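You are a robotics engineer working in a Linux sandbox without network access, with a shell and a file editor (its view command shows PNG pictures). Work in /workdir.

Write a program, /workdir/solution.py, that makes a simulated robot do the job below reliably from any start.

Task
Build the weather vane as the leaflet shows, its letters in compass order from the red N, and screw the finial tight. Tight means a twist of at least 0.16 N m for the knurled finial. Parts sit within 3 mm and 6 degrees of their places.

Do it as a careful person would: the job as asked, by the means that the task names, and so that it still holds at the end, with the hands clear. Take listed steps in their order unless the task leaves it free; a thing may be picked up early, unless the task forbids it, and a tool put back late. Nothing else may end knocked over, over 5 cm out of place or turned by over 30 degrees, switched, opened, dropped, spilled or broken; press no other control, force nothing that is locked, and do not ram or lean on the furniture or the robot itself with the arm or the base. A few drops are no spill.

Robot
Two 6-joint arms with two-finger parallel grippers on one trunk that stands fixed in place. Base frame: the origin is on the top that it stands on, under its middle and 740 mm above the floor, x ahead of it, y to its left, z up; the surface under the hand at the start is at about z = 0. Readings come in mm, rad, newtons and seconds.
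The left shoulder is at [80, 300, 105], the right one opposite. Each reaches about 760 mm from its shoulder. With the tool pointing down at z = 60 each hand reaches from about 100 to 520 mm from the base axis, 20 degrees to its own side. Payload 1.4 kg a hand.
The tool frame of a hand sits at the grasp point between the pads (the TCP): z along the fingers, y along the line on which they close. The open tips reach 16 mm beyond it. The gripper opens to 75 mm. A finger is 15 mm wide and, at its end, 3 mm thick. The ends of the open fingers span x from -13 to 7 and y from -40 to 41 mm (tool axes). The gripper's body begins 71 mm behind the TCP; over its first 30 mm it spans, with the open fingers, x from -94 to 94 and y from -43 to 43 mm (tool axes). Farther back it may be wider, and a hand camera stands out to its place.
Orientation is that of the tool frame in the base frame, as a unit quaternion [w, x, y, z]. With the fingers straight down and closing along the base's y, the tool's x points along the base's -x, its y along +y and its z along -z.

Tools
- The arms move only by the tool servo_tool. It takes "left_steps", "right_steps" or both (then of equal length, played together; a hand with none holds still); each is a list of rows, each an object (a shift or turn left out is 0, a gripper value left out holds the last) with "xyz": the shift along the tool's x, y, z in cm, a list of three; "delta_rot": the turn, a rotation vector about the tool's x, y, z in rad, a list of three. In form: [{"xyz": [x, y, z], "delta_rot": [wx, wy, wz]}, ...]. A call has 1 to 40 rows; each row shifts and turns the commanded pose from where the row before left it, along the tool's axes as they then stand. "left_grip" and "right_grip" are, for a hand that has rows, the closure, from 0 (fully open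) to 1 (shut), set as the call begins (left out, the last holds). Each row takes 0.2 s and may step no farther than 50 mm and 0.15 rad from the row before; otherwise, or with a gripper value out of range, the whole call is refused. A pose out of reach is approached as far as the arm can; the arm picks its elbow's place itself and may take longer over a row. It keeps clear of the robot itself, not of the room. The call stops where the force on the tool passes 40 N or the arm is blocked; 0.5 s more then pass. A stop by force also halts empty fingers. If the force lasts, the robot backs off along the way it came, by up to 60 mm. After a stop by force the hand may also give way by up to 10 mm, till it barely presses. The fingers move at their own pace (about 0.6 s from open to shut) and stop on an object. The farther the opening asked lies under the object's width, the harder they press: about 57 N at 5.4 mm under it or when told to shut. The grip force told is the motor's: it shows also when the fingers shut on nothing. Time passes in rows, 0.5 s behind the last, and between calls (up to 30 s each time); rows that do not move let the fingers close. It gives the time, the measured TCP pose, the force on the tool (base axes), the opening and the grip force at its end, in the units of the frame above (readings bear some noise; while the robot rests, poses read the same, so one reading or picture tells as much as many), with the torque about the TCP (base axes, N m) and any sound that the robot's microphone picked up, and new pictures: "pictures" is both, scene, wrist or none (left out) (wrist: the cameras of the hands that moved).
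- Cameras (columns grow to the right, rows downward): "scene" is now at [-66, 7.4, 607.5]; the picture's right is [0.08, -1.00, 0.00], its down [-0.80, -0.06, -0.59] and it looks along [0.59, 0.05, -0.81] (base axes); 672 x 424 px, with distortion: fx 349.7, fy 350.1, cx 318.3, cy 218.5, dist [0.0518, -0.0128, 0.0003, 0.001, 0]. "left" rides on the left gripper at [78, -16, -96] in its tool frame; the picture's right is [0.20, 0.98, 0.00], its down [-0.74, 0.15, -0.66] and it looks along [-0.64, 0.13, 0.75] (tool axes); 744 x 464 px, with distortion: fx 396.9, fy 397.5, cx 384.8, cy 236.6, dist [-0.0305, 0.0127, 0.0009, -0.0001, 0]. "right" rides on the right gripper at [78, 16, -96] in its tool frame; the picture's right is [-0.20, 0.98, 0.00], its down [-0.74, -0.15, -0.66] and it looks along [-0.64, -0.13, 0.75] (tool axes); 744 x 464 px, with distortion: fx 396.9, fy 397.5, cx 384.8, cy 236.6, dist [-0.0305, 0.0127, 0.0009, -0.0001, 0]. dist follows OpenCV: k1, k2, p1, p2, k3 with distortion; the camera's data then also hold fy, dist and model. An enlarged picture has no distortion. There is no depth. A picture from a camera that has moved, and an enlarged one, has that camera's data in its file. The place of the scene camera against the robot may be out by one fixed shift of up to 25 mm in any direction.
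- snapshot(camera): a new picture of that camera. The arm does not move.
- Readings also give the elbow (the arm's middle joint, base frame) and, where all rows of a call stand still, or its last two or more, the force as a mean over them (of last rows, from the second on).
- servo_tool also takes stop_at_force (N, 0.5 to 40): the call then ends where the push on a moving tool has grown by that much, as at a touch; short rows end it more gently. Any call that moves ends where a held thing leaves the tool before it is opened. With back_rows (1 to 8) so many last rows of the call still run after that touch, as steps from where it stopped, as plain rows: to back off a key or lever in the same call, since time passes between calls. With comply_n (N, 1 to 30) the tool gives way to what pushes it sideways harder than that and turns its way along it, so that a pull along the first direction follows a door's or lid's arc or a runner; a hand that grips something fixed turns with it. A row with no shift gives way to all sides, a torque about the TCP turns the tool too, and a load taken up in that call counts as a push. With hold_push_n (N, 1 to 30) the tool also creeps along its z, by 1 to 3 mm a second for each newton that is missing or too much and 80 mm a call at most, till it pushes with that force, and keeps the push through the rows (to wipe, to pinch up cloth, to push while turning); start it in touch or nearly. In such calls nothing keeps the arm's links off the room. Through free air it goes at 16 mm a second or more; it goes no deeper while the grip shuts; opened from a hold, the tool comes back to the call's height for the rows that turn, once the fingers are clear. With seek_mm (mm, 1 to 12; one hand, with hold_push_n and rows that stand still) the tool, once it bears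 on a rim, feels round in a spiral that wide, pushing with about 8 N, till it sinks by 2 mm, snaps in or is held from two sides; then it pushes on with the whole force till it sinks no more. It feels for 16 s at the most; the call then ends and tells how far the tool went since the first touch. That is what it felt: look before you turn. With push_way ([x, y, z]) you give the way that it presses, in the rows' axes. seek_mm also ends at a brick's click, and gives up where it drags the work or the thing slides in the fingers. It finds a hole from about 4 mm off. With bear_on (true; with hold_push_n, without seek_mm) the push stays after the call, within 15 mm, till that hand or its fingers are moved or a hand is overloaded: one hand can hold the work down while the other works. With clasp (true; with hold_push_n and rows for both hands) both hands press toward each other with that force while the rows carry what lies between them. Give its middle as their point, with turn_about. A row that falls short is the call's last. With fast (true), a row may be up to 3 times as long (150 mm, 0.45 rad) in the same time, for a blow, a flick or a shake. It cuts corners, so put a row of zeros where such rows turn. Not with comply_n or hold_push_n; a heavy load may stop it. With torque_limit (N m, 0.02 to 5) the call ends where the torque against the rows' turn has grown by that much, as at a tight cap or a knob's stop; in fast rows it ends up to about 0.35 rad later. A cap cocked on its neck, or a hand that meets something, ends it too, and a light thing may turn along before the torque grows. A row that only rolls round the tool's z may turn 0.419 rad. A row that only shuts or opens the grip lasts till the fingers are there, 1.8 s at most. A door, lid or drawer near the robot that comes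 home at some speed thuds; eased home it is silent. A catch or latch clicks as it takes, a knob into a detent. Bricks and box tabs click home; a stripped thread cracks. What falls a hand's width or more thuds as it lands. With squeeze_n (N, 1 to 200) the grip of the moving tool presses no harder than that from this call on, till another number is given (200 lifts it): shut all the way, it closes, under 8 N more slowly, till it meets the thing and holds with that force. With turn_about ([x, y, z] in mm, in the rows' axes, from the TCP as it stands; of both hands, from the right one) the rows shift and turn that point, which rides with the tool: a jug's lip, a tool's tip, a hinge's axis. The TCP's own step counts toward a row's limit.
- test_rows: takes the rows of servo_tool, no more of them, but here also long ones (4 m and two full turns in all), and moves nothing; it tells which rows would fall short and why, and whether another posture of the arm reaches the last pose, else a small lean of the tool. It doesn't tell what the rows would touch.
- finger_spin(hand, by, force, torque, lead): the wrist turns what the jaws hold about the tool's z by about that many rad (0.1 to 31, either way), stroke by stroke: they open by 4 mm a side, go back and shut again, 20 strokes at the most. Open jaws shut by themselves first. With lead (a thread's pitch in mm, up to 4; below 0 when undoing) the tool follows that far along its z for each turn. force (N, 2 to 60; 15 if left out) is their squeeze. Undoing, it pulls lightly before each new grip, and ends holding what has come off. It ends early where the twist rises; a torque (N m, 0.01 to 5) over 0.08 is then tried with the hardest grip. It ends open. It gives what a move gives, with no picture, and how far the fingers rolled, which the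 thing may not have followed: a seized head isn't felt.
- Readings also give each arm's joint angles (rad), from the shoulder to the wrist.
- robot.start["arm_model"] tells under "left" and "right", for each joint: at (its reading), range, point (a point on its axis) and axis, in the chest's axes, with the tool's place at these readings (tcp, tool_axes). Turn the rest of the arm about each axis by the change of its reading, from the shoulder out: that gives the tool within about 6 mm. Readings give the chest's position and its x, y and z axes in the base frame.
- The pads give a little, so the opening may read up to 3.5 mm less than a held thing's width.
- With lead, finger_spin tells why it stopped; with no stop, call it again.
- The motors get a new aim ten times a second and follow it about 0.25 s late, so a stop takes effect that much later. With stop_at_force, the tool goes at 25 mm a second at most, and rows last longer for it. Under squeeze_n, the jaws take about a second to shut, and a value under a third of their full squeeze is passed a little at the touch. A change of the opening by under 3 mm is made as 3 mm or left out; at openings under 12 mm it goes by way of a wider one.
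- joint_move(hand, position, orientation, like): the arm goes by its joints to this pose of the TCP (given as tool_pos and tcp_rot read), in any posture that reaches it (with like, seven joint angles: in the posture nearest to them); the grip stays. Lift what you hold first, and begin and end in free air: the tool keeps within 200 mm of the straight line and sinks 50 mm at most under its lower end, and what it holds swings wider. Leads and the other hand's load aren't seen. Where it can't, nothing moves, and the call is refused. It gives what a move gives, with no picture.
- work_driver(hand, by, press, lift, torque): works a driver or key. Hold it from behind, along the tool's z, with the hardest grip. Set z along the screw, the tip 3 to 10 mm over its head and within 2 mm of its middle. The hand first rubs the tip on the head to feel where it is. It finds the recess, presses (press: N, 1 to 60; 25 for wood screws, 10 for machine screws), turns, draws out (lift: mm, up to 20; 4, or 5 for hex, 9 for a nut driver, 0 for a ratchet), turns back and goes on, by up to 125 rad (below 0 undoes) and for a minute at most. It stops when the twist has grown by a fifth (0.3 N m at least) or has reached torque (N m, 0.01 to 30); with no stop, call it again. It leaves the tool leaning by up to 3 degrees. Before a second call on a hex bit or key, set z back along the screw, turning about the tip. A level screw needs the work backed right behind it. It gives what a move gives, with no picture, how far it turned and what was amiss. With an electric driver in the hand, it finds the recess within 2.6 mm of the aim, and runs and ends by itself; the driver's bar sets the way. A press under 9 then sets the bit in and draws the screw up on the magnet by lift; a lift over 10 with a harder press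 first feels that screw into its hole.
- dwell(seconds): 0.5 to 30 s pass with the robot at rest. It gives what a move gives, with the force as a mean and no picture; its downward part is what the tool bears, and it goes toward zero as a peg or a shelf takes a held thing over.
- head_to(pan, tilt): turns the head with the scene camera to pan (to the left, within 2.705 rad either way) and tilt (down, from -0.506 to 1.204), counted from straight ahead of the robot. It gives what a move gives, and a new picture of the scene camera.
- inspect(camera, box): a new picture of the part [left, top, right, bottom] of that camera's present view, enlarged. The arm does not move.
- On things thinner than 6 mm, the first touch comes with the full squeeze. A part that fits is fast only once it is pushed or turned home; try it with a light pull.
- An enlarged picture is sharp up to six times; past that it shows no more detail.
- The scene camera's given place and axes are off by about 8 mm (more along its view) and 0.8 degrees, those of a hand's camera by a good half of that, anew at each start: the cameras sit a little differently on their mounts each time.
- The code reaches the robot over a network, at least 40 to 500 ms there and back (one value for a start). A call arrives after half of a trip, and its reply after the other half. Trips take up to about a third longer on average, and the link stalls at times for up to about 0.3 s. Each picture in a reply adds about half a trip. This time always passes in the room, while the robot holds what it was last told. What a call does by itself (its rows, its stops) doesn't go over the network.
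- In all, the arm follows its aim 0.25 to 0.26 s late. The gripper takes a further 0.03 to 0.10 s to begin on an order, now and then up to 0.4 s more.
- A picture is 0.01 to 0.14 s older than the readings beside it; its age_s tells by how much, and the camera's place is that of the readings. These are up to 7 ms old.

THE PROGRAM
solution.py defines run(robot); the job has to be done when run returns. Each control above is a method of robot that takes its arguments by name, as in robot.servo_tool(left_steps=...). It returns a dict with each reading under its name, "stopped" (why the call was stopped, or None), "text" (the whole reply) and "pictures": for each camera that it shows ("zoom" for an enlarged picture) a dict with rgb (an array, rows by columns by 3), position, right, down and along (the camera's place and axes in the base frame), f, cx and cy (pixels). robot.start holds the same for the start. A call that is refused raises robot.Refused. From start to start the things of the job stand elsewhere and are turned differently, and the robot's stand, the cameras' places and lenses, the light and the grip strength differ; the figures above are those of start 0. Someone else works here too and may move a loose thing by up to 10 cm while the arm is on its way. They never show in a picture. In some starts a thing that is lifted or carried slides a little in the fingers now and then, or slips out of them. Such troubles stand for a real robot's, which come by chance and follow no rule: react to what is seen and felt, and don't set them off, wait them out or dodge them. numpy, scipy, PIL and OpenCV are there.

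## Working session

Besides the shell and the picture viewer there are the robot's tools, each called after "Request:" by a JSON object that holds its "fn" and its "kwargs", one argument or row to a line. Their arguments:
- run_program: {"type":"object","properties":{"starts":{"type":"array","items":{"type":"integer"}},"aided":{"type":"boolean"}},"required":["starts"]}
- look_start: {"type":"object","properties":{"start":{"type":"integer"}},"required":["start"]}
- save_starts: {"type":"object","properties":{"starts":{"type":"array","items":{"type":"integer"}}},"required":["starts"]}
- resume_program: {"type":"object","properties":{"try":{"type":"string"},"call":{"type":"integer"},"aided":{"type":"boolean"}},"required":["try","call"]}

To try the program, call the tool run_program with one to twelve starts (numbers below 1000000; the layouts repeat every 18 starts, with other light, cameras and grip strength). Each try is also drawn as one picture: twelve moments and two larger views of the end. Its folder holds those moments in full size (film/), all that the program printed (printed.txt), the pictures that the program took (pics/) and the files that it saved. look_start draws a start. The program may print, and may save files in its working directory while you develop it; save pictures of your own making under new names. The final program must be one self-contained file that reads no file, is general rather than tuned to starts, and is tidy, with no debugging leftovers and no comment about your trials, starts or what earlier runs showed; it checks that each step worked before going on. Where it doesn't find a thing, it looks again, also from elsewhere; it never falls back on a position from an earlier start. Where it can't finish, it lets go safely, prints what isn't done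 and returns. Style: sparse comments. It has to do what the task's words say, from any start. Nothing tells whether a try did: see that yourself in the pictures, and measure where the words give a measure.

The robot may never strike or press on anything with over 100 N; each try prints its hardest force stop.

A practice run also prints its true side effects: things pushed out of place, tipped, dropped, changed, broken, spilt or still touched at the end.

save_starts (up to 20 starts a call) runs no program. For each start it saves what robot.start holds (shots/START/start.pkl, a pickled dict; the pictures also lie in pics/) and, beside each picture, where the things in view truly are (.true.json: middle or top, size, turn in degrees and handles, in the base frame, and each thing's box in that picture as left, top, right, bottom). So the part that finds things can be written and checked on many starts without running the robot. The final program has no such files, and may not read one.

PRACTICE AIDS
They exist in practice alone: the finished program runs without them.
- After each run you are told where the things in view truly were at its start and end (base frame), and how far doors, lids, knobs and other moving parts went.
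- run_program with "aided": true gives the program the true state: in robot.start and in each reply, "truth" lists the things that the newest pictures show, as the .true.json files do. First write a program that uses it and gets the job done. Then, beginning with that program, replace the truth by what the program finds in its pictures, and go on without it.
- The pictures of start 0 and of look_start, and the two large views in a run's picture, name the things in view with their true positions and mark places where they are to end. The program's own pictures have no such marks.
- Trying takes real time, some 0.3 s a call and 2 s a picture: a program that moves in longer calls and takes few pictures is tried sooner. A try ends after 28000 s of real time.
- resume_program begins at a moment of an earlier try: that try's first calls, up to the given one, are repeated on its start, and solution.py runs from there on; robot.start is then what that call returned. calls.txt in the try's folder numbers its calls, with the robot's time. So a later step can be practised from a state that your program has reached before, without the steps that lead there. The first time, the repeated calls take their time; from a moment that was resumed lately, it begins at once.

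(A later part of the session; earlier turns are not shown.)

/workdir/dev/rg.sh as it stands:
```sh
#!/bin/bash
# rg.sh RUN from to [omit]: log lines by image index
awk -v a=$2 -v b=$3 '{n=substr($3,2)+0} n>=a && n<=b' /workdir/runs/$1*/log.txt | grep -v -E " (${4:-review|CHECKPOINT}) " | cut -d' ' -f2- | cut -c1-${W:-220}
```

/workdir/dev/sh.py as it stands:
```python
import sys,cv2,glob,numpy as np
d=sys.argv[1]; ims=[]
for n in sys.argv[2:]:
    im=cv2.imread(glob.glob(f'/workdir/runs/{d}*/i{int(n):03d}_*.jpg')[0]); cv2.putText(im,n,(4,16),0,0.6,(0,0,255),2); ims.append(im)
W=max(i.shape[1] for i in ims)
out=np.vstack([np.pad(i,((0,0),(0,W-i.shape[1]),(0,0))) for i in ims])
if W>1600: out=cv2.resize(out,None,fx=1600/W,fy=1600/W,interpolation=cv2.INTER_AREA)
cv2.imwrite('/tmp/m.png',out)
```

View /tmp/m.png

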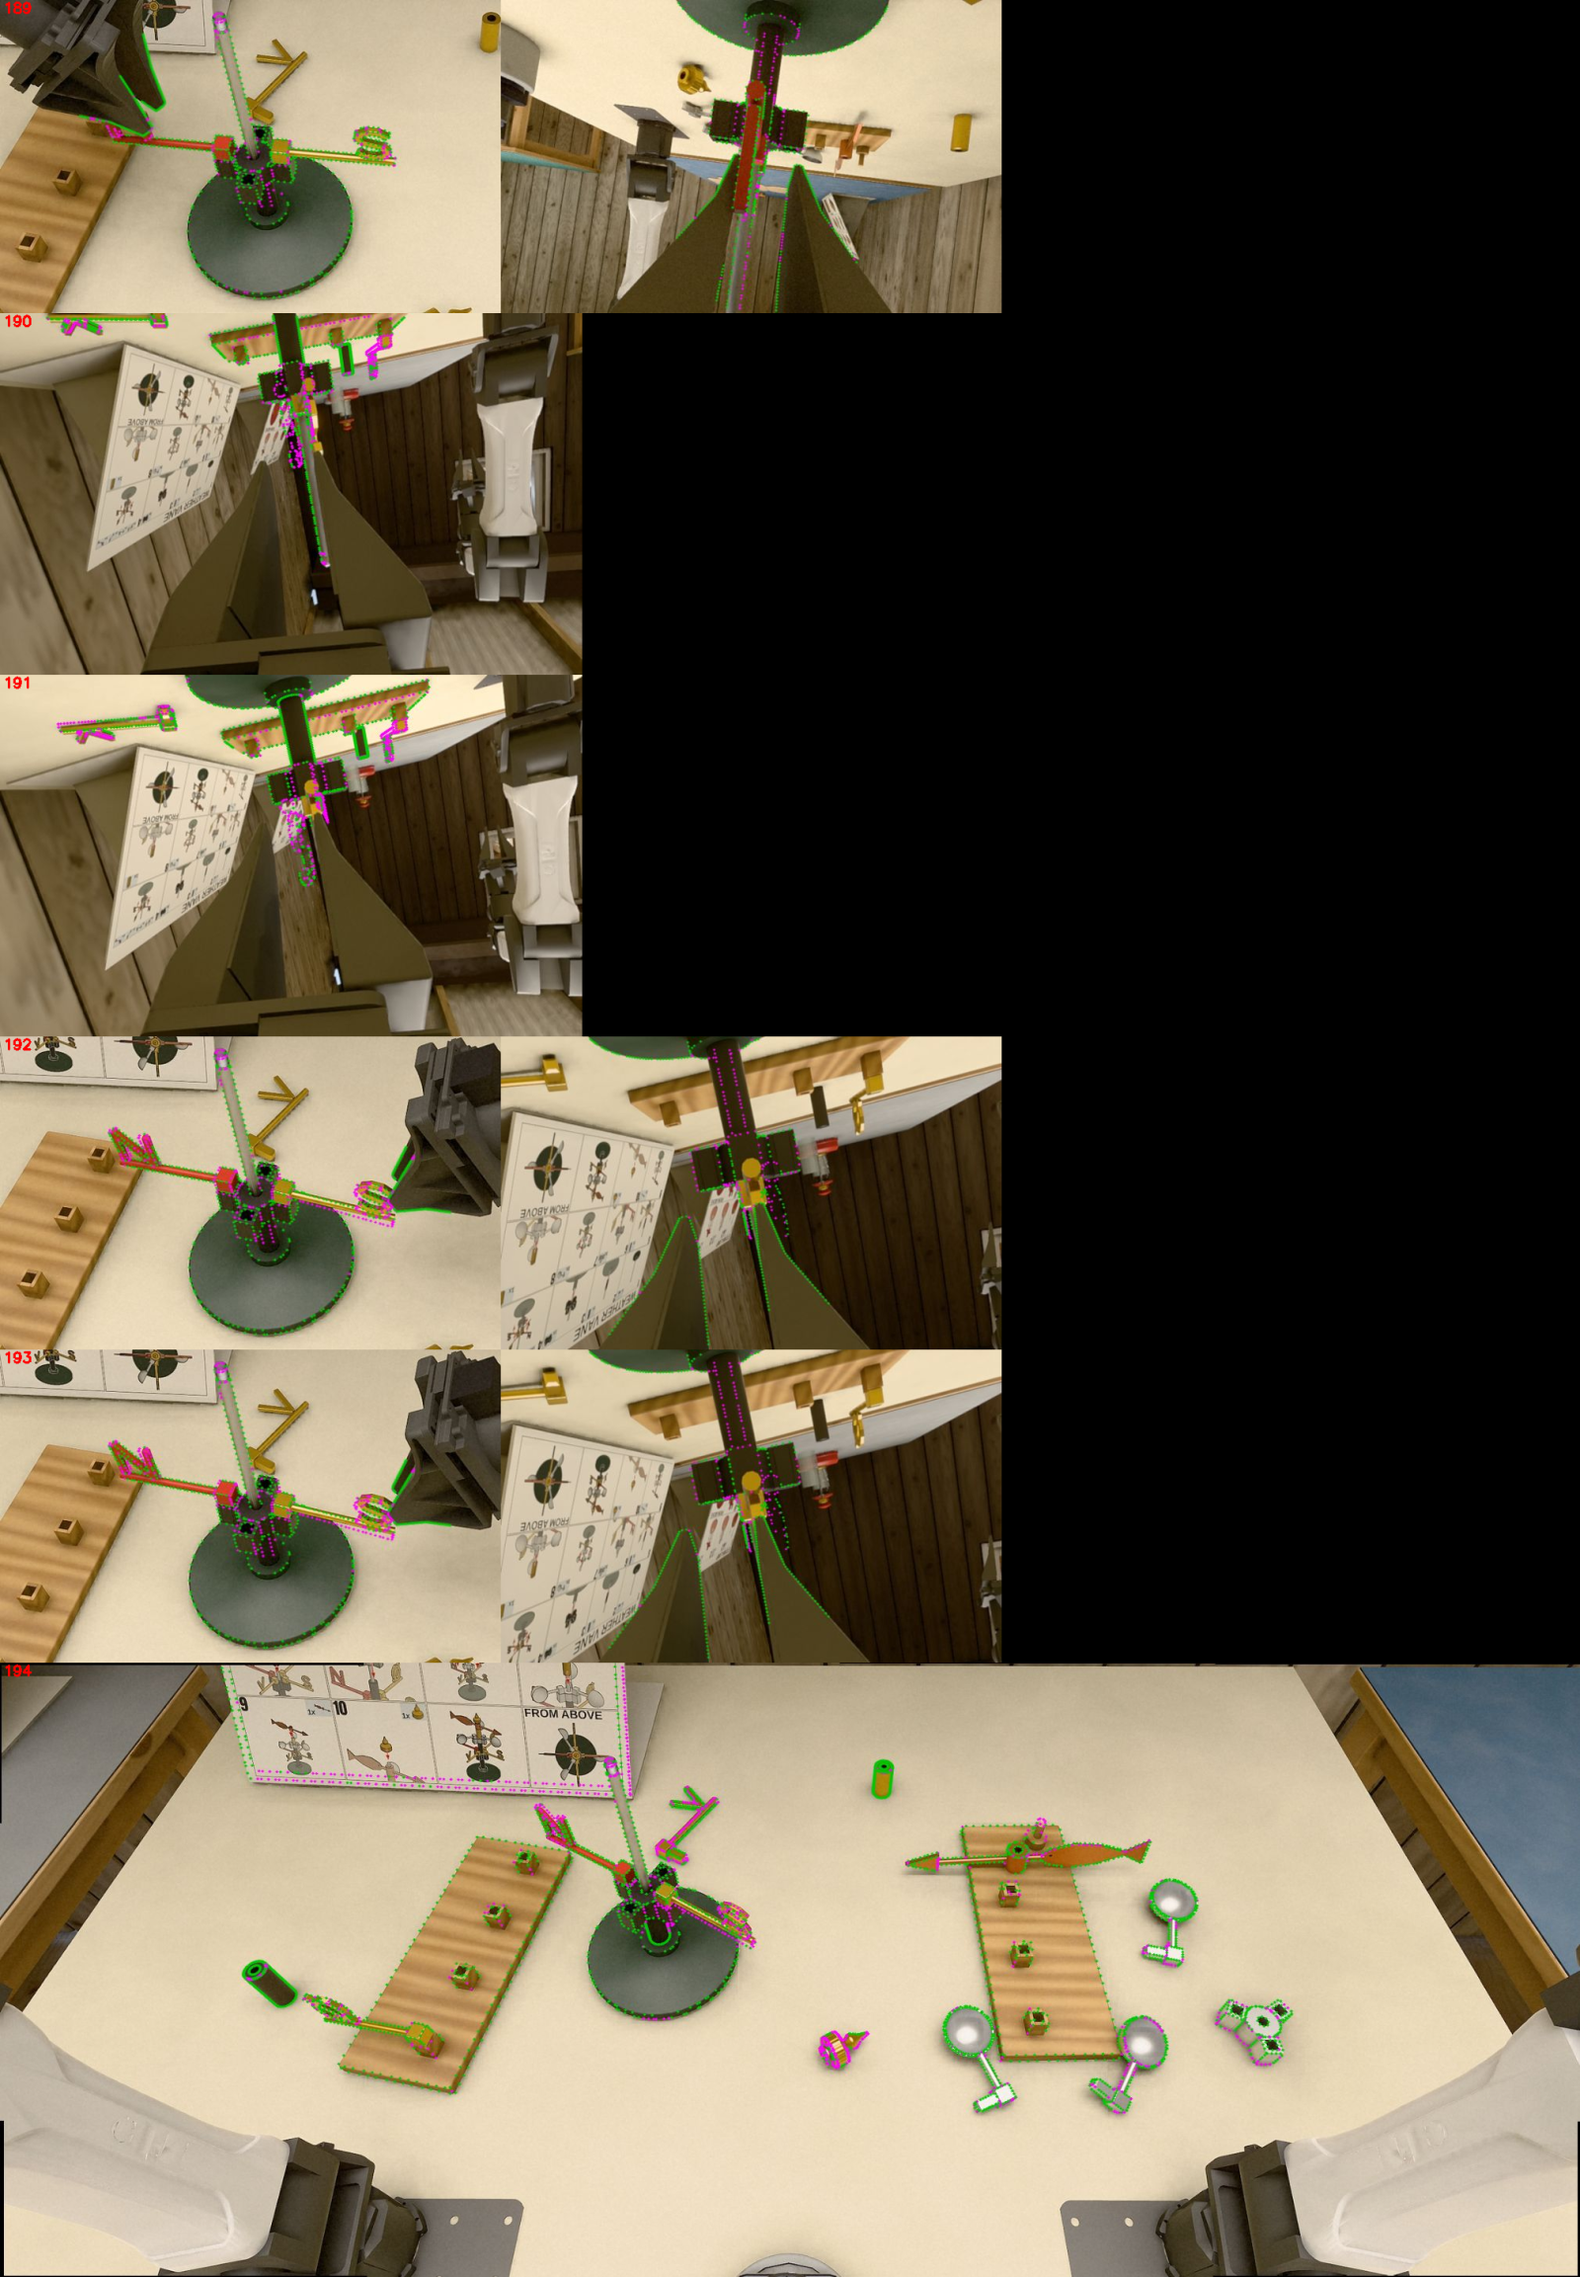

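```bash
cd /workdir && python3 - <<'E'
import re
def show(f,names):
    s=open(f).read()
    for n in names:
        m=re.search(r'^( *)def '+n+r'\(.*?(?=^\1(?:def |class |@)|^class |\Z)',s,re.S|re.M)
        if m: print(m.group(0))
import glob
for f in sorted(glob.glob('src/*.py')):
    show(f,['sweep','plan_sweep','follow','send','come','sync','line','go_on'])
E
```

```text
    def follow(self, path, speed=160.0, learn=0.0, **options):
        """With learn, so much of how far the joints then trail their orders is taken for friction from now on."""
        self.rig.aim = self, path[-1]
        orders, Q = self.orders(path, speed)
        self.send(orders, **options)
        sure = abs(Q - Q[-1]).max(0) > 0.006
        note('move', self.hand, (self.read - Q[-1]) * 1000, (self.order - self.read) * 1000, self.way, fk(self, self.read)[:3, 3] - fk(self, Q[-1])[:3, 3])  #dbg
        behind = abs(self.order - self.read).max()
        if learn and behind > 0.07:
            note('RESYNC', self.hand, (self.order - self.read) * 1000, self.read)  #dbg
            self.way = np.zeros(6)
            self.sync(in_range(self.read))
            if behind > 0.09:
                raise Stopped(f'the {self.hand} arm has met something')
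        for way, lag in self.lag.items():
            lag += learn * np.clip(self.order - self.read - lag, -0.015, 0.015) * (sure & (self.way == way))
            lag[:] = way * np.clip(way * lag, -0.012, 0.045)


    def send(self, orders, **options):
        rows = self.rows(in_range(orders))
        for k in range(0, len(rows), 40):
            steps, ends = zip(*rows[k:k + 40])
            try:
                reply = self.rig.call('servo_tool', **{self.hand + '_steps': list(steps)}, **options)
                why = reply['stopped'] or 'out of reach' in reply['text'] and 'it is out of reach'
            except self.rig.robot.Refused as refusal:
                why = str(refusal)
            self.order = ends[-1]
            if why or abs(self.order - self.read).max() > 0.17:
                note('STOP', why, self.order, self.read, self.rig.reply[self.hand + '_wrist_torque'], [l for l in self.rig.reply['text'].split('\n') if 'reach' in l or 'short' in l])  #dbg
                if 'torque_limit' in options:
                    self.rig.call('servo_tool', **{self.hand + '_steps': STILL}, **self.jaws(self.width + 2 * PLAY))
                self.way = np.zeros(6)
                if not self.sync(in_range(self.read)) and why:
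                    self.order = in_range(self.read)
                raise Stopped(f'the {self.hand} arm did not get where it was sent: {why or "it was held back"}')


    def come(self, T, way_in, speed=45.0):
        """Arrives at T along the vector way_in, after a side step that gives each joint's friction a known sense."""
        path = ik(self, between(shifted(T, -way_in), T, 4))
        moves = path[-1] - path[0]
        sense = np.where(abs(moves) > 0.003, np.sign(moves), vec(1, 1, 1, -1, 1, 1))
        self.follow([path[0] - sense * np.maximum(0, SIDE_STEP - abs(moves)), *path], speed, learn=1.0)


    def sync(self, order):
        """Makes the commanded pose a known one, if the robot will; rows alone let it drift."""
        T = self.as_read(order)
        x, y, z, w = Rot.from_matrix(T[:3, :3]).as_quat().tolist()
        try:
            self.rig.call('joint_move', hand=self.hand, position=T[:3, 3].tolist(), orientation=[w, x, y, z],
                          like=[float(a) for a in self.rig.reply[self.hand + '_joint angles']])
        except self.rig.robot.Refused:
            note('sync refused')  #dbg
            return False
        self.order = order
        return True


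    def line(self, *poses):
        """Postures along straight lines from where the hand is through poses."""
        poses = (self.frame.T,) + poses
        steps = [between(A, B, int(max(np.divide(apart(A, B), (8, 0.04)))) + 1)[1:] for A, B in zip(poses, poses[1:])]
        return ik(self, np.concatenate(steps))


    def go_on(self, T):
        """Carries the last move on to T, with the joints' friction as it stands."""
        self.send(self.order + np.linspace(0, 1, 4)[1:, None] * (ik(self, T) - self.q))


def plan_sweep(bench, hub, turn):
    """A loose hold on something that stands out from a hub, with which a hand can lead it round by turn."""
    riders, plans = bench.on(hub), []
    swings = hub.world() @ pose(R=rz(np.linspace(0, turn, int(abs(turn) / 0.3) + 2))) @ inv(hub.world())
    for arm in [a for a in bench.rig.arms.values() if a.held is None]:
        fixed = bench.obstacles(arm, riders + [hub], alone=True)
        for part in riders + [hub]:
            grasps, moving = grasps_of(part.kind), bench.obstacles(arm, [part], alone=True)
            G = (grasps.symmetries[:, None] @ grasps.T).reshape(-1, 4, 4)
            widths = np.tile(grasps.width, len(grasps.symmetries))
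            tool = part.world() @ G
            lever = np.linalg.norm((tool[:, :3, 3] - hub.world()[:3, 3])[:, :2], axis=1)
            first = [tool, backed(tool, BACK / 2), backed(tool, BACK)]
            later = [S @ tool for S in swings[1:]] + [swings[-1] @ first[-1]]
            bound = np.where((abs(tool[:, 2, 1]) < 0.5) & (tool[:, 2, 2] < 0) & (widths < 15), 120 / (lever + 1) + 4 * abs(tool[:, 2, 1]), np.inf)
            live = np.isfinite(bound)
            bound[live] += reach_cost(arm, [T[live] for T in first + later])
            best, cost = cheapest(bound, lambda g: room_cost(arm, [T[g] for T in first], widths[g] + 2 * LEAD_PLAY, moving)
                                  + room_cost(arm, [T[g] for T in later], widths[g] + 2 * LEAD_PLAY, fixed))
            if best:
                plans.append(Plan(cost, arm=arm, part=part, symmetry=np.eye(4), grasp=G[best], width=widths[best], turn=turn))
    return cheaper(plans)



    def sweep(self, hub, plan):
        """Turns a hub on the mast by leading it between open fingers."""
        arm = plan.arm
        self.park(arm.other())
        self.approach(plan, LEAD_PLAY)
        slack = math.copysign(LEAD_PLAY / norm((arm.frame.T - hub.world())[:2, 3]), plan.turn)
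        start = hub.T  #dbg
        hub.T = hub.T @ pose(R=rz(plan.turn))
        self.twist(arm, -plan.turn - slack / 2, speed=55.0)
        self.back_off(arm)
        self.locate(arm)
        views = self.find_hub(hub, [arm])
        bodies, loose = self.bench.mounted(hub, True)
        fit = self.measure([arm], views, bodies, {**loose, arm.frame: NEW_POSE}, 9.0)
        note('swept', plan.turn / DEG, rotvec((inv(start) @ hub.T)[:3, :3]) / DEG, fit.support(hub, *self.bench.on(hub)))  #dbg
        if fit.support(hub, *self.bench.on(hub)) < 0.42:
            fit.undo()
            raise Trouble(f'the {hub.kind.name} is not seen after its turn')
        arm.learn()
        self.bench.reseat()
```

```bash
cd /workdir && python3 - <<'E'
import re
def show(f,names):
    s=open(f).read()
    for n in names:
        m=re.search(r'^( *)def '+n+r'\(.*?(?=^\1(?:def |class |@)|^class |\Z)',s,re.S|re.M)
        if m: print(m.group(0))
import glob
for f in sorted(glob.glob('src/*.py')):
    show(f,['approach','locate','travel','twist','back_off'])
E
awk '{n=substr($3,2)+0} n>=190 && n<=194' runs/048_start121/log.txt | cut -c1-330 | head -30
```

```text
    def locate(self, arm):
        """Finds a hand's true pose from the known things that its camera sees; gives the view and those things."""
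        view = self.rig.enlarge(arm.hand, vec(0, 0), self.rig.size(arm.hand))
        dump(self, [arm], [view], [], {}, 0, ())  #dbg
        return view, self.locate_in(arm, view)


    def travel(self, arm, goal, opening=None, clear=True):
        """Takes an arm to a posture; the other arm is parked first if it is in the way."""
        bench, width, load = self.bench, opening or arm.opening, arm.load()
        self.rig.aim = arm, goal
        shared, alone = (bench.obstacles(arm, alone=a).of_arm(arm, goal[None], width, load)[0] for a in (False, True))
        if alone < -2 or arm.margin(goal) < 0.01:
            raise Trouble(f'the {arm.hand} arm has no room where it has to go')
        path = find_path(arm, goal, bench.obstacles(arm), width, load) if shared >= min(alone, 15) else None
        if path is None and clear:
            self.park(arm.other(), False)
            return self.travel(arm, goal, opening, False)
        if path is None:
            raise Trouble(f'the {arm.hand} arm finds no free way')
        arm.follow(path[1:], 170, learn=0.5, **arm.jaws(opening))
        if joint_margin(arm.order) > 0.1:
            arm.sync(arm.order)


    def approach(self, plan, play=PLAY):
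        """Brings the open fingers round a part."""
        arm, part, opening = plan.arm, plan.part, plan.width + 2 * play

        def tool(back):
            return backed(part.world() @ plan.symmetry @ plan.grasp, back)

        whole, seen = self.arrive(arm, tool(BACK), -tool(0)[:3, 2], opening)
        context = [(whole, t) for t in seen if t is not part and t.parent is None]
        for attempt in itertools.count():
            self.find_part(arm, part, None if attempt else context)
            miss = (inv(tool(14)) @ arm.frame.T)[:3, 3]
            if attempt and norm(miss[:2]) < 0.9 + 0.4 * attempt + (play - PLAY) / 3:
                break
            if attempt == 6:
                part.checked = part.parent is not None
                raise Trouble(f'the hand does not line up with the {part.kind.name}')
            Q = ik(arm, np.array([tool(14), tool(0)]))
            if self.bench.obstacles(arm, [part]).of_arm(arm, Q, opening).min() < -2 or arm.margin(Q).min() < 0.02:
                raise Trouble(f'the {part.kind.name} lies otherwise than was thought')
            arm.come(tool(14), tool(0)[:3, 2] * 16)
        note('pick miss', miss)  #dbg
        arm.follow(arm.line(tool(0)), 40)


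    def twist(self, arm, turn, sink=0.0, speed=90.0):
        """Swings a hand clockwise about the mast."""
        axis, T = self.bench.foot.T[:3, 3], arm.frame.T
        steps = np.linspace(0, 1, int(abs(turn) / 0.05) + 2)[1:]
        arm.follow(ik(arm, np.array([shifted(turning(rz(-turn * t), axis) @ T, -sink * t * EZ) for t in steps])), speed)


    def back_off(self, arm):
        """Draws a hand out along its fingers, or aslant or upward where that is freer."""
        T, obstacles, options = arm.frame.T, self.bench.obstacles(arm), []
        for k, (back, aside, up) in enumerate(WAYS_OUT):
            Q = arm.line(shifted(T @ pose((aside, 0, -back)), up * EZ))
            gap = obstacles.of_arm(arm, np.vstack([arm.q, Q]), arm.opening).clip(None, 6)
            dip = max(0.0, min(gap[0], 0.5) - gap.min())
            options.append((gap[1:].mean() - 3 * dip - 0.4 * k - 50 * (arm.margin(Q).min() < 0), Q))
        note('back', [o[0] for o in options])  #dbg
        arm.follow(max(options, key=lambda option: option[0])[1], 70)


942s c471 i190 swept -70 [0.07 -0.06 -65.9] 0.74
942s c471 i190 CHECKPOINT 471
944s c471 i190 PLAN east letter left peg 11.9 6 0 -45
963s c477 i190 locate right 0.58 9 6 [2.18 0.5]
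965s c478 i191 RESYNC right [32.2 38.1 5.2 -86 13.7 12.8] [0.69 -0.18 2.28 0.1 -0.63 -0.45]
969s c480 i191 locate right 0.59 9 5 [1.11 0.17]
973s c482 i192 turn four-way hub -10.4 475.7 -97.4
974s c482 i192 measure ((south  (0.46/425 0.51/100)) (four-w (0.59/378 0.53/240)) (foot (0.85/702 0.96/117)) (north  (0.67/425 0.44/104))) ([0.3 1.6 -0.28 0.1] [0.37 0.16 -0.09 3.35] [0.12 0.05 0.09 2.61] [0.09 0.04 -0 0] [-0.08 0.24 0.17 3.55])
975s c482 i193 measure ((south  (0.45/428 0.50/101)) (four-w (0.59/378 0.56/240)) (foot (0.85/702 0.96/117)) (north  (0.68/425 0.44/107))) ([0.31 1.58 -0.26 0.09] [0.38 0.18 -0.06 3.32] [0.17 0.03 -0.03 2.48] [0.1 0.05 -0 0] [-0.08 0.29 0.2 3.34])
981s c483 i194 RESYNC right [12.4 53.8 -14.7 -113.3 69.2 -4.35] [0.84 -0.21 2.35 -0.05 -0.46 -0.25]
981s c484 i194 TROUBLE the right arm has met something
981s c484 i194 back (-0.36 -1.03 -5.6 -1.55 -5.65 -4.2 -5.7)
997s c500 i194 turn four-way hub -17.3 360.7 -128.4
998s c501 i194 plant cup rack (0.82) 1165.5 [0.28 -0.06] -0.03
998s c502 i194 plant letter rack (0.87) 1226.9 [0.05 0.02] -0.07
1000s c502 i194 review cup rack 0.8 True 0.97
1000s c502 i194 review letter rack 0.89 True 1
1000s c502 i194 review west letter 0.71 True 0.97
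1000s c502 i194 review east letter 0.76 True 0.79
1000s c502 i194 review long sleeve 0.93 True 1
1000s c502 i194 review fish pointer 0.83 True 0.88
1000s c502 i194 review brass sleeve 0.96 True 1
1000s c502 i194 review finial 0.73 True 0.71
1000s c502 i194 review wind cup 0.79 True 1
1000s c502 i194 review three-way hub 0.7 True 0.83
1000s c502 i194 review wind cup 0.77 True 1
1000s c502 i194 review wind cup 0.67 True 1
```

```bash
cd /workdir && ls runs/048_start86/i28[4-8]* ; python3 dev/sh.py 048_start86 284 285 286; awk '{n=substr($3,2)+0} n>=284 && n<=287' runs/048_start86/log.txt | grep -v review | cut -c1-230 | head -30; ls runs/048_start86/pics | awk -F_ '$1>=590 && $1<=616' | grep png | head -30
```

```text
runs/048_start86/i284_locate.jpg
runs/048_start86/i285_measure.jpg
runs/048_start86/i286_review.jpg
runs/048_start86/i287_locate.jpg
runs/048_start86/i288_examine.jpg
1098s c590 i284 seated east letter 0.75 [0.05 -0.1 -0.05] [0.27 0.11 0.27]
1098s c590 i284 CHECKPOINT 590
1098s c590 i284 PLAN long sleeve right slide 13.2 18 27.6 0
1098s c590 i284 post left 19 2.05
1104s c593 i284 locate left 0.67 2 1 [7.39 1.31]
1106s c595 i285 measure ((foot (0.90/261 0.89/240)) (long s (0.00/0 0.00/0))) ([-0.3 1.21 -0.27 0.51] [0.06 -0.06 0 0])
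1108s c596 i286 RESYNC right [-71.4 12.9 39.2 24.1 -72.1 -133.8] [-0.21 -0.43 2.39 1.41 -0.65 -1.76]
1109s c597 i286 TROUBLE the right arm has met something
1128s c614 i286 turn four-way hub 1.05 484.8 -203.2
1130s c615 i286 plant cup rack (0.83) 1233.9 [0.09 -0.05] 0.04
1130s c616 i286 plant letter rack (0.92) 1268.1 [-0.04 -0.02] 0.02
1133s c616 i287 CHECKPOINT 616
1140s c619 i287 locate right 0.75 10 7 [1.44 0.43]
590_zoom.png
594_zoom.png
595_zoom.png
597_zoom.png
598_zoom.png
599_zoom.png
600_zoom.png
601_zoom.png
604_zoom.png
606_zoom.png
607_zoom.png
608_zoom.png
609_zoom.png
611_zoom.png
612_zoom.png
613_zoom.png
615_zoom.png
616_zoom.png
```

View /tmp/m.png

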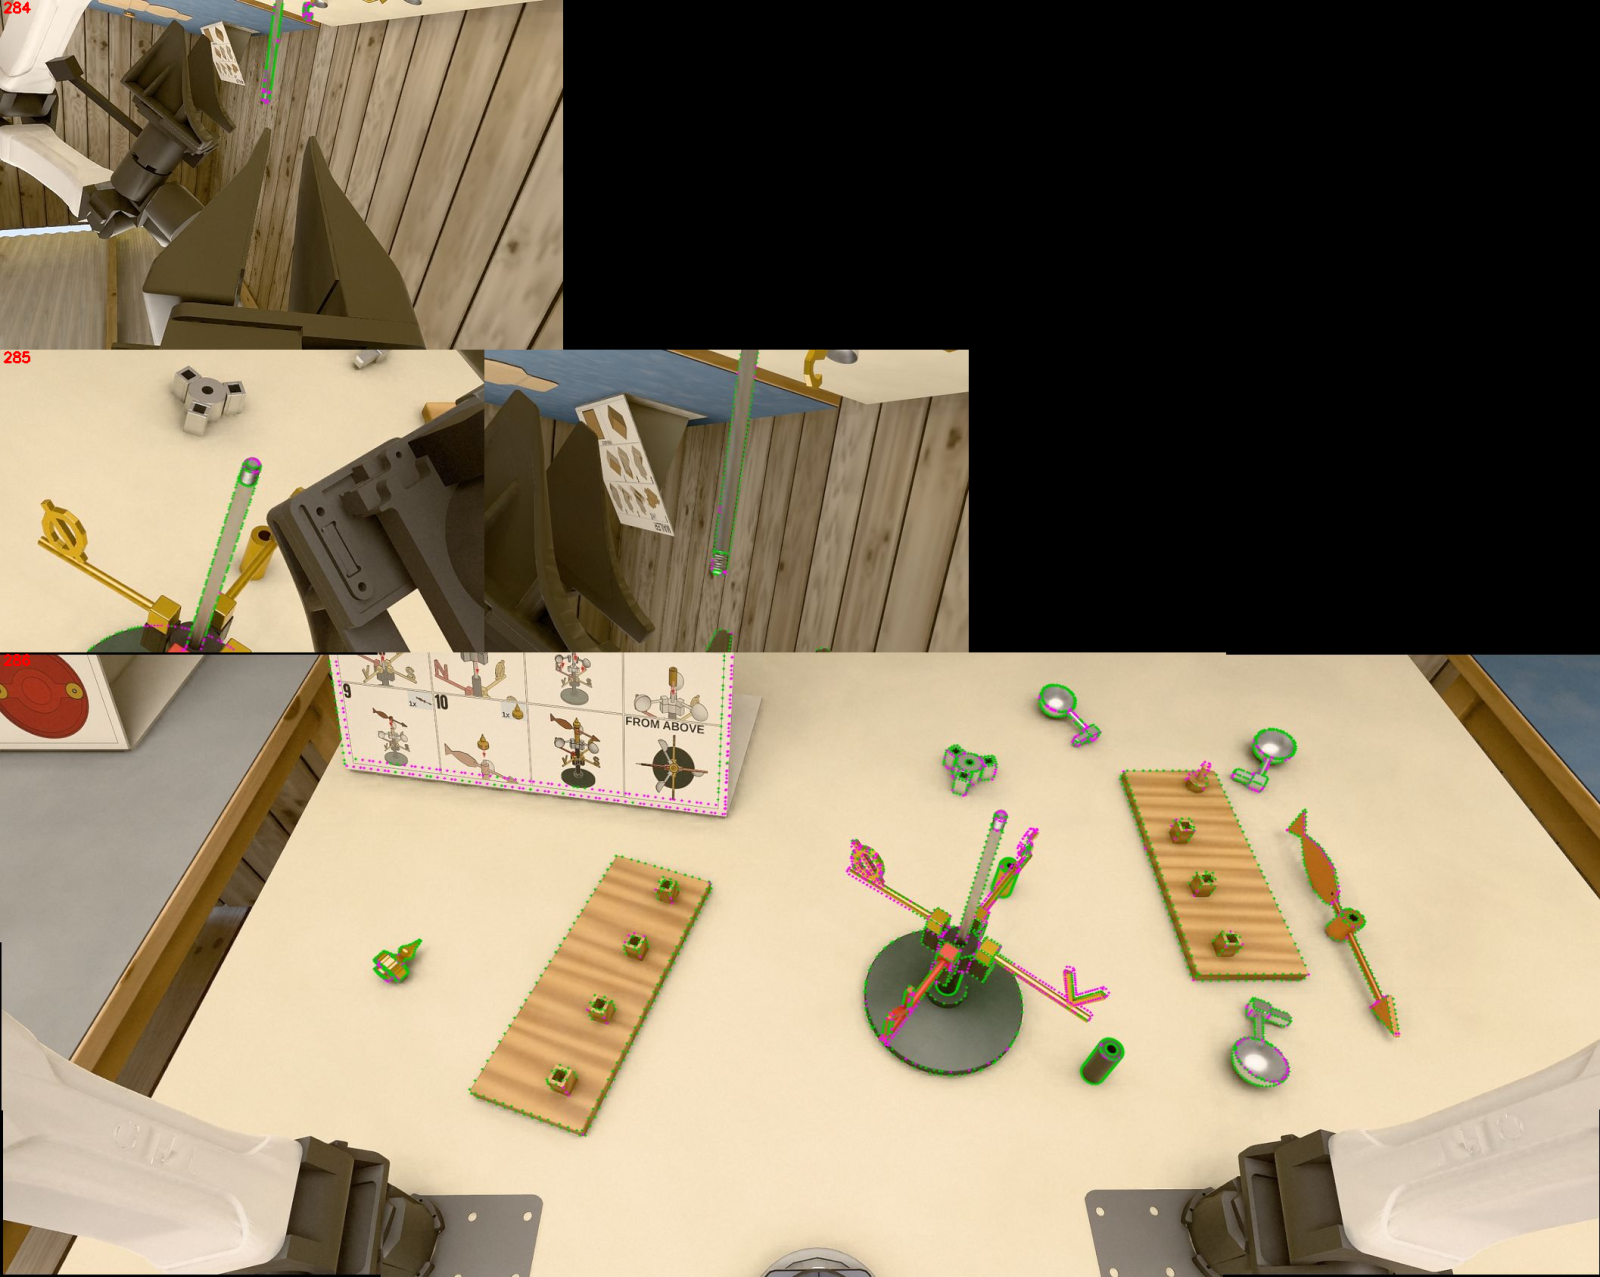

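```bash
cd /workdir && W=200 dev/rg.sh 048_start86 452 468 'review|CHECKPOINT|measure|move|locate' | tail -40; echo ......; W=200 dev/rg.sh 048_start86 500 560 'review|CHECKPOINT|measure|move|locate' | tail -90
```

```text
c1098 i453 off [-0.85 3.43 11] [0.08 -0.76 -0.56]
c1101 i454 off [-0.38 0.97 3.6] [0.19 0.01 -0.23]
c1104 i455 off [-1 -0.45 3.09] [-0.11 0.03 0.49]
c1107 i456 off [-0.21 0.54 6.08] [0.5 -0.47 -0.29]
c1110 i457 off [0.05 0.68 -1.07] [-0.15 0.86 -0.75]
c1113 i458 off [0.44 -0.54 -6.38] [0.16 0.42 0.07]
c1116 i459 off [0.22 0.49 -12.8] [-0.24 0.31 0.35]
c1119 i462 off [-2.88 -8.46 -44.3] [0.48 -0.88 0.9]
c1119 i462 TROUBLE the brass sleeve went down beside its place
c1135 i462 turn four-way hub -1.24 511.6 -165.7
c1135 i462 turn three-way hub 120.2 484.8 -48.9
c1136 i462 plant cup rack (0.83) 1233.9 [-0.03 0.02] -0
c1137 i462 plant letter rack (0.93) 1268.1 [0 0] -0.01
c1137 i463 DELIVER slide 3.78 0 0
c1137 i463 post right 0 
c1140 i464 post right 0 
c1145 i465 plant foot (0.81) 404.3 [-0.07 -0.09] 0
......
c1216 i500 seated brass sleeve 0.96 [-0.04 0.14 -0.09] [-0.23 -1.06 -0.18]
c1216 i500 PLAN fish pointer left slide 5.22 20 0 0
c1216 i500 post right 0 
c1226 i504 pick miss [-0.91 0.25 -0.09]
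c1228 i504 width 19.8 [-0.01 -1.37 -1.9]
c1231 i505 DELIVER slide 3.85 0 0
c1231 i505 post right 0 
c1234 i506 post right 0 
c1239 i507 plant foot (0.8) 394.2 [0.03 0.08] 0
c1241 i508 off [-7.14 -1.69 5.15] [0.2 0.51 -0.96]
c1244 i509 off [-4.06 -2.77 3.85] [0.3 0.25 -0.29]
c1247 i510 off [0.79 0.26 4.11] [-0.02 0.13 0.12]
c1250 i511 off [1.79 1.19 0.05] [0.16 -1.42 0]
c1253 i512 off [0.11 0.43 -8.41] [0.23 -0.09 -0.06]
c1256 i513 off [0.28 0.15 -12.8] [-0.59 -0.72 0.12]
c1256 i513 STALL 25.2 20.6
c1259 i514 off [0.4 0.38 -23] [-0.15 0.05 0.04]
c1262 i517 off [-0.04 0.19 -36.4] [-0.96 -0.31 0.05]
c1265 i518 off [0.33 0.32 -38.5] [-0.85 -0.27 -0.04]
c1266 i518 back (5.53 5.21 4.1 4.1 3.57 3.51 2.86)
c1269 i518 turn fish pointer 12.5 60.7 -17.3
c1269 i519 seated fish pointer 0.4 [-0.06 0.27 0.21] [1.24 -0.16 12.5]
c1269 i519 TROUBLE the fish pointer is not seen on the vane
c1285 i519 turn four-way hub 1.05 494.6 -148.5
c1285 i519 turn three-way hub -120.4 432.7 -53.9
c1285 i519 turn fish pointer -12.7 183.4 -15.4
c1286 i519 plant cup rack (0.84) 1233.9 [0.04 0] 0
c1287 i519 plant letter rack (0.92) 1268.1 [-0 0] 0.01
c1287 i520 PLAN finial left screw 16.8 28 0 0
c1287 i520 post right 0 
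c1298 i528 pick miss [0.41 1 -2.66]
c1300 i528 width 26.7 [-0.31 0.78 -0.82]
c1303 i529 DELIVER screw 12.4 0 0
c1303 i529 post right 0 
c1304 i529 STOP stopped in row 9 (left hand): the held thing left the tool; the commanded pose is now the measured one [-1.39 0.42 0.85 1.22 -0.87 -0.82] [-0.53 0.33 1.42 1.31 -0.54 -0] (-0.09 0.05 -0
c1305 i529 TROUBLE the left arm did not get where it was sent: stopped in row 9 (left hand): the held thing left the tool; the commanded pose is now the measured one
c1321 i529 turn four-way hub -1.24 419.3 -156.4
c1321 i529 turn three-way hub 120.2 446.9 -55.5
c1321 i529 turn fish pointer -1.24 189.8 -14.4
c1322 i529 plant cup rack (0.84) 1233.9 [0 -0] -0
c1323 i529 plant letter rack (0.93) 1268.1 [0 0] -0
c1326 i531 examine finial (0.65 0.47 0.46 0.49 0.46 0.47 0.46 0.34 0.37 0.22 0.65 0.64 0.64) [0.28 0.38] [411.7 243.7 19.4] [0.9 0.06 -0.43]
c1326 i532 PLAN finial left lay 29.2 28 0 0
c1337 i536 pick miss [1.12 -0.6 1.57]
c1339 i536 width 26.7 [1.19 -0.24 -0.78]
c1340 i536 STOP stopped in row 6 (left hand): the held thing left the tool; the commanded pose is now the measured one [-0.12 0.34 1.63 0.98 0 -0.32] [-0.12 0.37 1.66 0.95 -0.01 -0.33] (0.02 0.01 0) (
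c1341 i536 TROUBLE the left arm did not get where it was sent: stopped in row 6 (left hand): the held thing left the tool; the commanded pose is now the measured one
c1357 i536 turn four-way hub 1.05 513.1 -153.3
c1357 i536 turn three-way hub 120.2 446.8 -59.3
c1357 i536 turn fish pointer 1.05 215.6 -14.7
c1358 i536 plant cup rack (0.83) 1233.9 [-0.01 -0] -0
c1359 i536 plant letter rack (0.92) 1268.1 [0 -0] 0.01
c1362 i538 examine finial (0.39 0.42 0.45 0.39 0.67 0.66 0.65 0.32 0.27 0.2 0.39 0.37 0.38) [21.4 178.3] [412.5 241.8 18.6] [0.89 -0.21 -0.41]
c1362 i539 PLAN finial left lay 22.3 28 0 0
c1370 i542 pick miss [-0.01 -0.8 -1.2]
c1372 i542 width 26.7 [0.63 -1.02 -0.93]
c1375 i543 DELIVER lay 5.91 0 0
c1382 i545 back (5.44 5.13 3.93 4.3 3.45 3.41 2.65)
c1385 i546 PLAN finial right screw 7.72 28 0 0
c1385 i546 post left 16 3.09
c1404 i556 pick miss [-0.11 -0.46 0.46]
c1406 i556 width 26.7 [-0.29 0.44 -1]
c1409 i557 DELIVER screw 2.5 0 0
c1409 i557 post left 17 2.07
c1414 i558 plant foot (0.81) 438.7 [-0.53 0.42] 0
```

```bash
cd /workdir && W=210 dev/rg.sh 048_start89 290 450 'review|CHECKPOINT|measure|move|locate|turn|plant|back|post' | head -90
```

```text
c733 i304 pick miss [0.96 -1.15 0.57]
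c735 i304 width 0 [0.13 -0.49 0.41]
c736 i304 TROUBLE the fingers missed the wind cup
c758 i306 examine fish pointer (0.84 0.83 0.83 0.85 0.17 0.23 0.12 0.83 0.83 0.84 0.83 0.83 0.83) [25.3 179.4] [601 -252.2 10.2] [0.08 1 0.01]
c759 i307 eye 26 [-31.5 0 17.3]
c762 i309 examine wind cup (0.43 0.16 0.18 0.18 0.21 0.19 -0.01 0.22 0.17 0.18 0.21 0.21 0.21 0.48 0.42 0.44 0.43 0.26 0.14 0.46 0.42 0.32 0.21 0.1 0.03 0.46 0.46 0.48 0.48 0.28 0.27 0.41 0.41 0.46 0.25 0.18 0.
c762 i310 PLAN wind cup right peg 7.88 6 0 0
c772 i321 TROUBLE the wind cup is not where it was
c796 i323 examine wind cup (0.46 0.17 0.18 0 0.21 -0.01 -0.02 0.22 0.14 0.17 0.21 0.21 0.21 0.45 0.43 0.46 0.46 0.27 0.13 0.41 0.4 0.47 0.25 0.09 0.05 0.45 0.43 0.46 0.46 0.3 0.27 0.41 0.4 0.37 0.24 0.11 0.04) 
c796 i324 PLAN wind cup right peg 8.66 6 0 0
c812 i337 pick miss [0.34 -1.61 0.36]
c814 i337 width 0 [-1.17 0.69 -0.63]
c815 i337 TROUBLE the fingers missed the wind cup
c840 i339 examine wind cup (0.5 0.18 0.17 0.19 0.03 0.21 -0.03 0.22 0.18 0.18 0.21 0.2 0.21 0.43 0.43 0.5 0.5 0.29 0.31 0.44 0.39 0.4 0.25 0.14 0.03 0.43 0.43 0.5 0.5 0.29 0.31 0.44 0.39 0.4 0.25 0.14 0.03) [2.
c840 i340 PLAN wind cup left peg 10.1 6 0 0
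c852 i350 pick miss [-1.02 -0.62 -2.15]
c854 i350 width 0 [-3.5 0.88 -0.83]
c855 i350 TROUBLE the fingers missed the wind cup
c878 i352 examine wind cup (0.48 0.17 0 0.14 0.21 0.01 0.21 0.22 0.18 0.17 0.21 0.21 0.21 0.46 0.45 0.48 0.48 0.27 0.14 0.42 0.41 0.46 0.19 0.15 0.01 0.46 0.45 0.48 0.48 0.27 0.14 0.42 0.41 0.46 0.19 0.15 0.01)
c878 i353 PLAN wind cup right peg 12 6 0 45
c886 i357 pick miss [-0.15 0.55 0]
c892 i359 swept 30 [0.3 0.25 18.4] 0.84
c892 i359 PLAN wind cup right peg 9.25 6 0 0
c902 i370 TROUBLE the wind cup is not where it was
c926 i372 examine wind cup (0.48 0.18 0 0.17 0.2 0.02 0.21 0.22 0.18 0.18 0.21 0.2 0.21 0.45 0.45 0.49 0.49 0.29 0.14 0.42 0.41 0.35 0.24 0.14 0.03 0.45 0.46 0.48 0.48 0.3 0.14 0.42 0.41 0.36 0.24 0.13 0.04) [4
c926 i373 PLAN wind cup right peg 11.4 6 0 0
c942 i388 pick miss [-0.1 0.38 1.36]
c944 i388 width 0 [-0.58 -0.27 -0.46]
c945 i388 TROUBLE the fingers missed the wind cup
c971 i390 examine wind cup (0.42 0 0.03 0.12 0.22 0.22 -0.05 0.2 0.2 0.21 0.21 0.2 0.2 0.44 0.46 0.42 0.44 0.25 0.27 0.4 0.42 0.22 0.22 0.1 -0 0.43 0.41 0.47 0.46 0.24 0.33 0.43 0.37 0.44 0.23 0.12 0.01) [9.85 
c971 i391 PLAN wind cup right peg 11.9 6 0 0
c981 i402 TROUBLE the wind cup is not where it was
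c1005 i404 examine wind cup (0.45 0.02 0.19 0 0.21 0.03 0.2 0.21 0.21 0.22 0.2 0.21 0.21 0.43 0.42 0.46 0.45 0.24 0.3 0.42 0.41 0.4 0.21 0.08 0.02 0.43 0.42 0.46 0.45 0.27 0.29 0.43 0.41 0.39 0.22 0.15 0.05) [0
c1005 i405 PLAN wind cup left peg 12 6 0 0
c1026 i424 pick miss [1.3 1.27 -1.9]
c1028 i424 width 0 [0.89 -0.71 0.57]
c1029 i424 TROUBLE the fingers missed the wind cup
c1052 i426 examine wind cup (0.44 0.19 0.15 0 0.21 0.19 0.33 0.21 0.19 0.17 0.21 0.17 0.19 0.47 0.39 0.44 0.43 0.31 0.17 0.42 0.38 0.43 0.13 0.1 0.02 0.42 0.43 0.47 0.46 0.24 0.27 0.43 0.39 0.46 0.22 0.12 0.03)
c1052 i427 PLAN wind cup right peg 13.2 6 0 30
c1060 i430 pick miss [1.43 0.02 1.07]
c1066 i432 swept 20 [0.08 0.2 13.3] 0.82
c1066 i432 PLAN wind cup right peg 10.5 6 0 0
c1082 i440 pick miss [0.5 0.08 -0.59]
c1084 i440 width 4.9 [-0.42 0.16 0.5]
c1087 i441 DELIVER peg 4.86 0 0
c1097 i444 off [-0.88 -0.53 9.89] [0.92 -0.05 0.81]
c1101 i445 off [-0.81 0.12 4.35] [0.43 0.17 0.13]
c1105 i446 off [0.12 0.55 4.77] [-0.2 0.23 -0.62]
c1109 i447 off [-0.18 0.19 -7.01] [-0.46 0.3 -0.12]
c1113 i448 off [-0.42 0.12 -15.8] [-0.5 -0.73 0.78]
c1117 i449 off [-0.52 0.49 -17.9] [-0.18 0.39 1.26]
c1122 i450 seated wind cup 0.88 [-0.35 0.23 -0.14] [0.07 0.52 -0.18]
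c1122 i450 PLAN wind cup right peg 14.2 41.6 0 -75
```

```bash
cd /workdir && grep "examine wind cup" runs/048_start89/log.txt | sed -E 's/\(.*\)//' | cut -c1-200; ls runs/048_start89/i30[3-9]* runs/048_start89/i32[0-3]*; python3 dev/sh.py 048_start89 303 308 309 336
```

```text
185s c49 i6 examine wind cup  [0.58 0.94] [511 -211.3 7.57] [0.18 0.98 0.01]
199s c52 i8 examine wind cup  [0.18 0.68] [487.7 -383.8 7.25] [0.19 0.98 0]
232s c62 i15 examine wind cup  [102.5 128.3] [239.8 -163.4 15.8] [0.02 1 0.01]
1402s c762 i309 examine wind cup  [8.78 9.78] [244.3 -161.5 16.1] [0.02 1 0.03]
1456s c796 i323 examine wind cup  [0.2 1.51] [244.2 -161.7 16] [0.02 1 0]
1516s c840 i339 examine wind cup  [2.68 2.82] [244 -162.1 15.4] [0.02 1 0.02]
1580s c878 i352 examine wind cup  [5.59 3.83] [248.8 -160 15.8] [0.03 1 0.02]
1669s c926 i372 examine wind cup  [4.72 4.81] [244.4 -161.7 15.9] [0.02 1 0.02]
1742s c971 i390 examine wind cup  [9.85 9.56] [241.7 -163 16.1] [0.01 1 0.02]
1801s c1005 i404 examine wind cup  [0.12 0.14] [241.7 -163 16] [0.01 1 0.02]
1878s c1052 i426 examine wind cup  [12.7 14.2] [242.3 -162.5 16.3] [0.01 1 0.02]
2202s c1223 i534 examine wind cup  [1.07 3.39] [106.2 -177.8 8.2] [0.17 0.98 0.01]
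runs/048_start89/i303_measure.jpg
runs/048_start89/i304_review.jpg
runs/048_start89/i305_locate.jpg
runs/048_start89/i306_examine.jpg
runs/048_start89/i307_eye.jpg
runs/048_start89/i308_locate.jpg
runs/048_start89/i309_examine.jpg
runs/048_start89/i320_measure.jpg
runs/048_start89/i321_review.jpg
runs/048_start89/i322_locate.jpg
runs/048_start89/i323_examine.jpg
```

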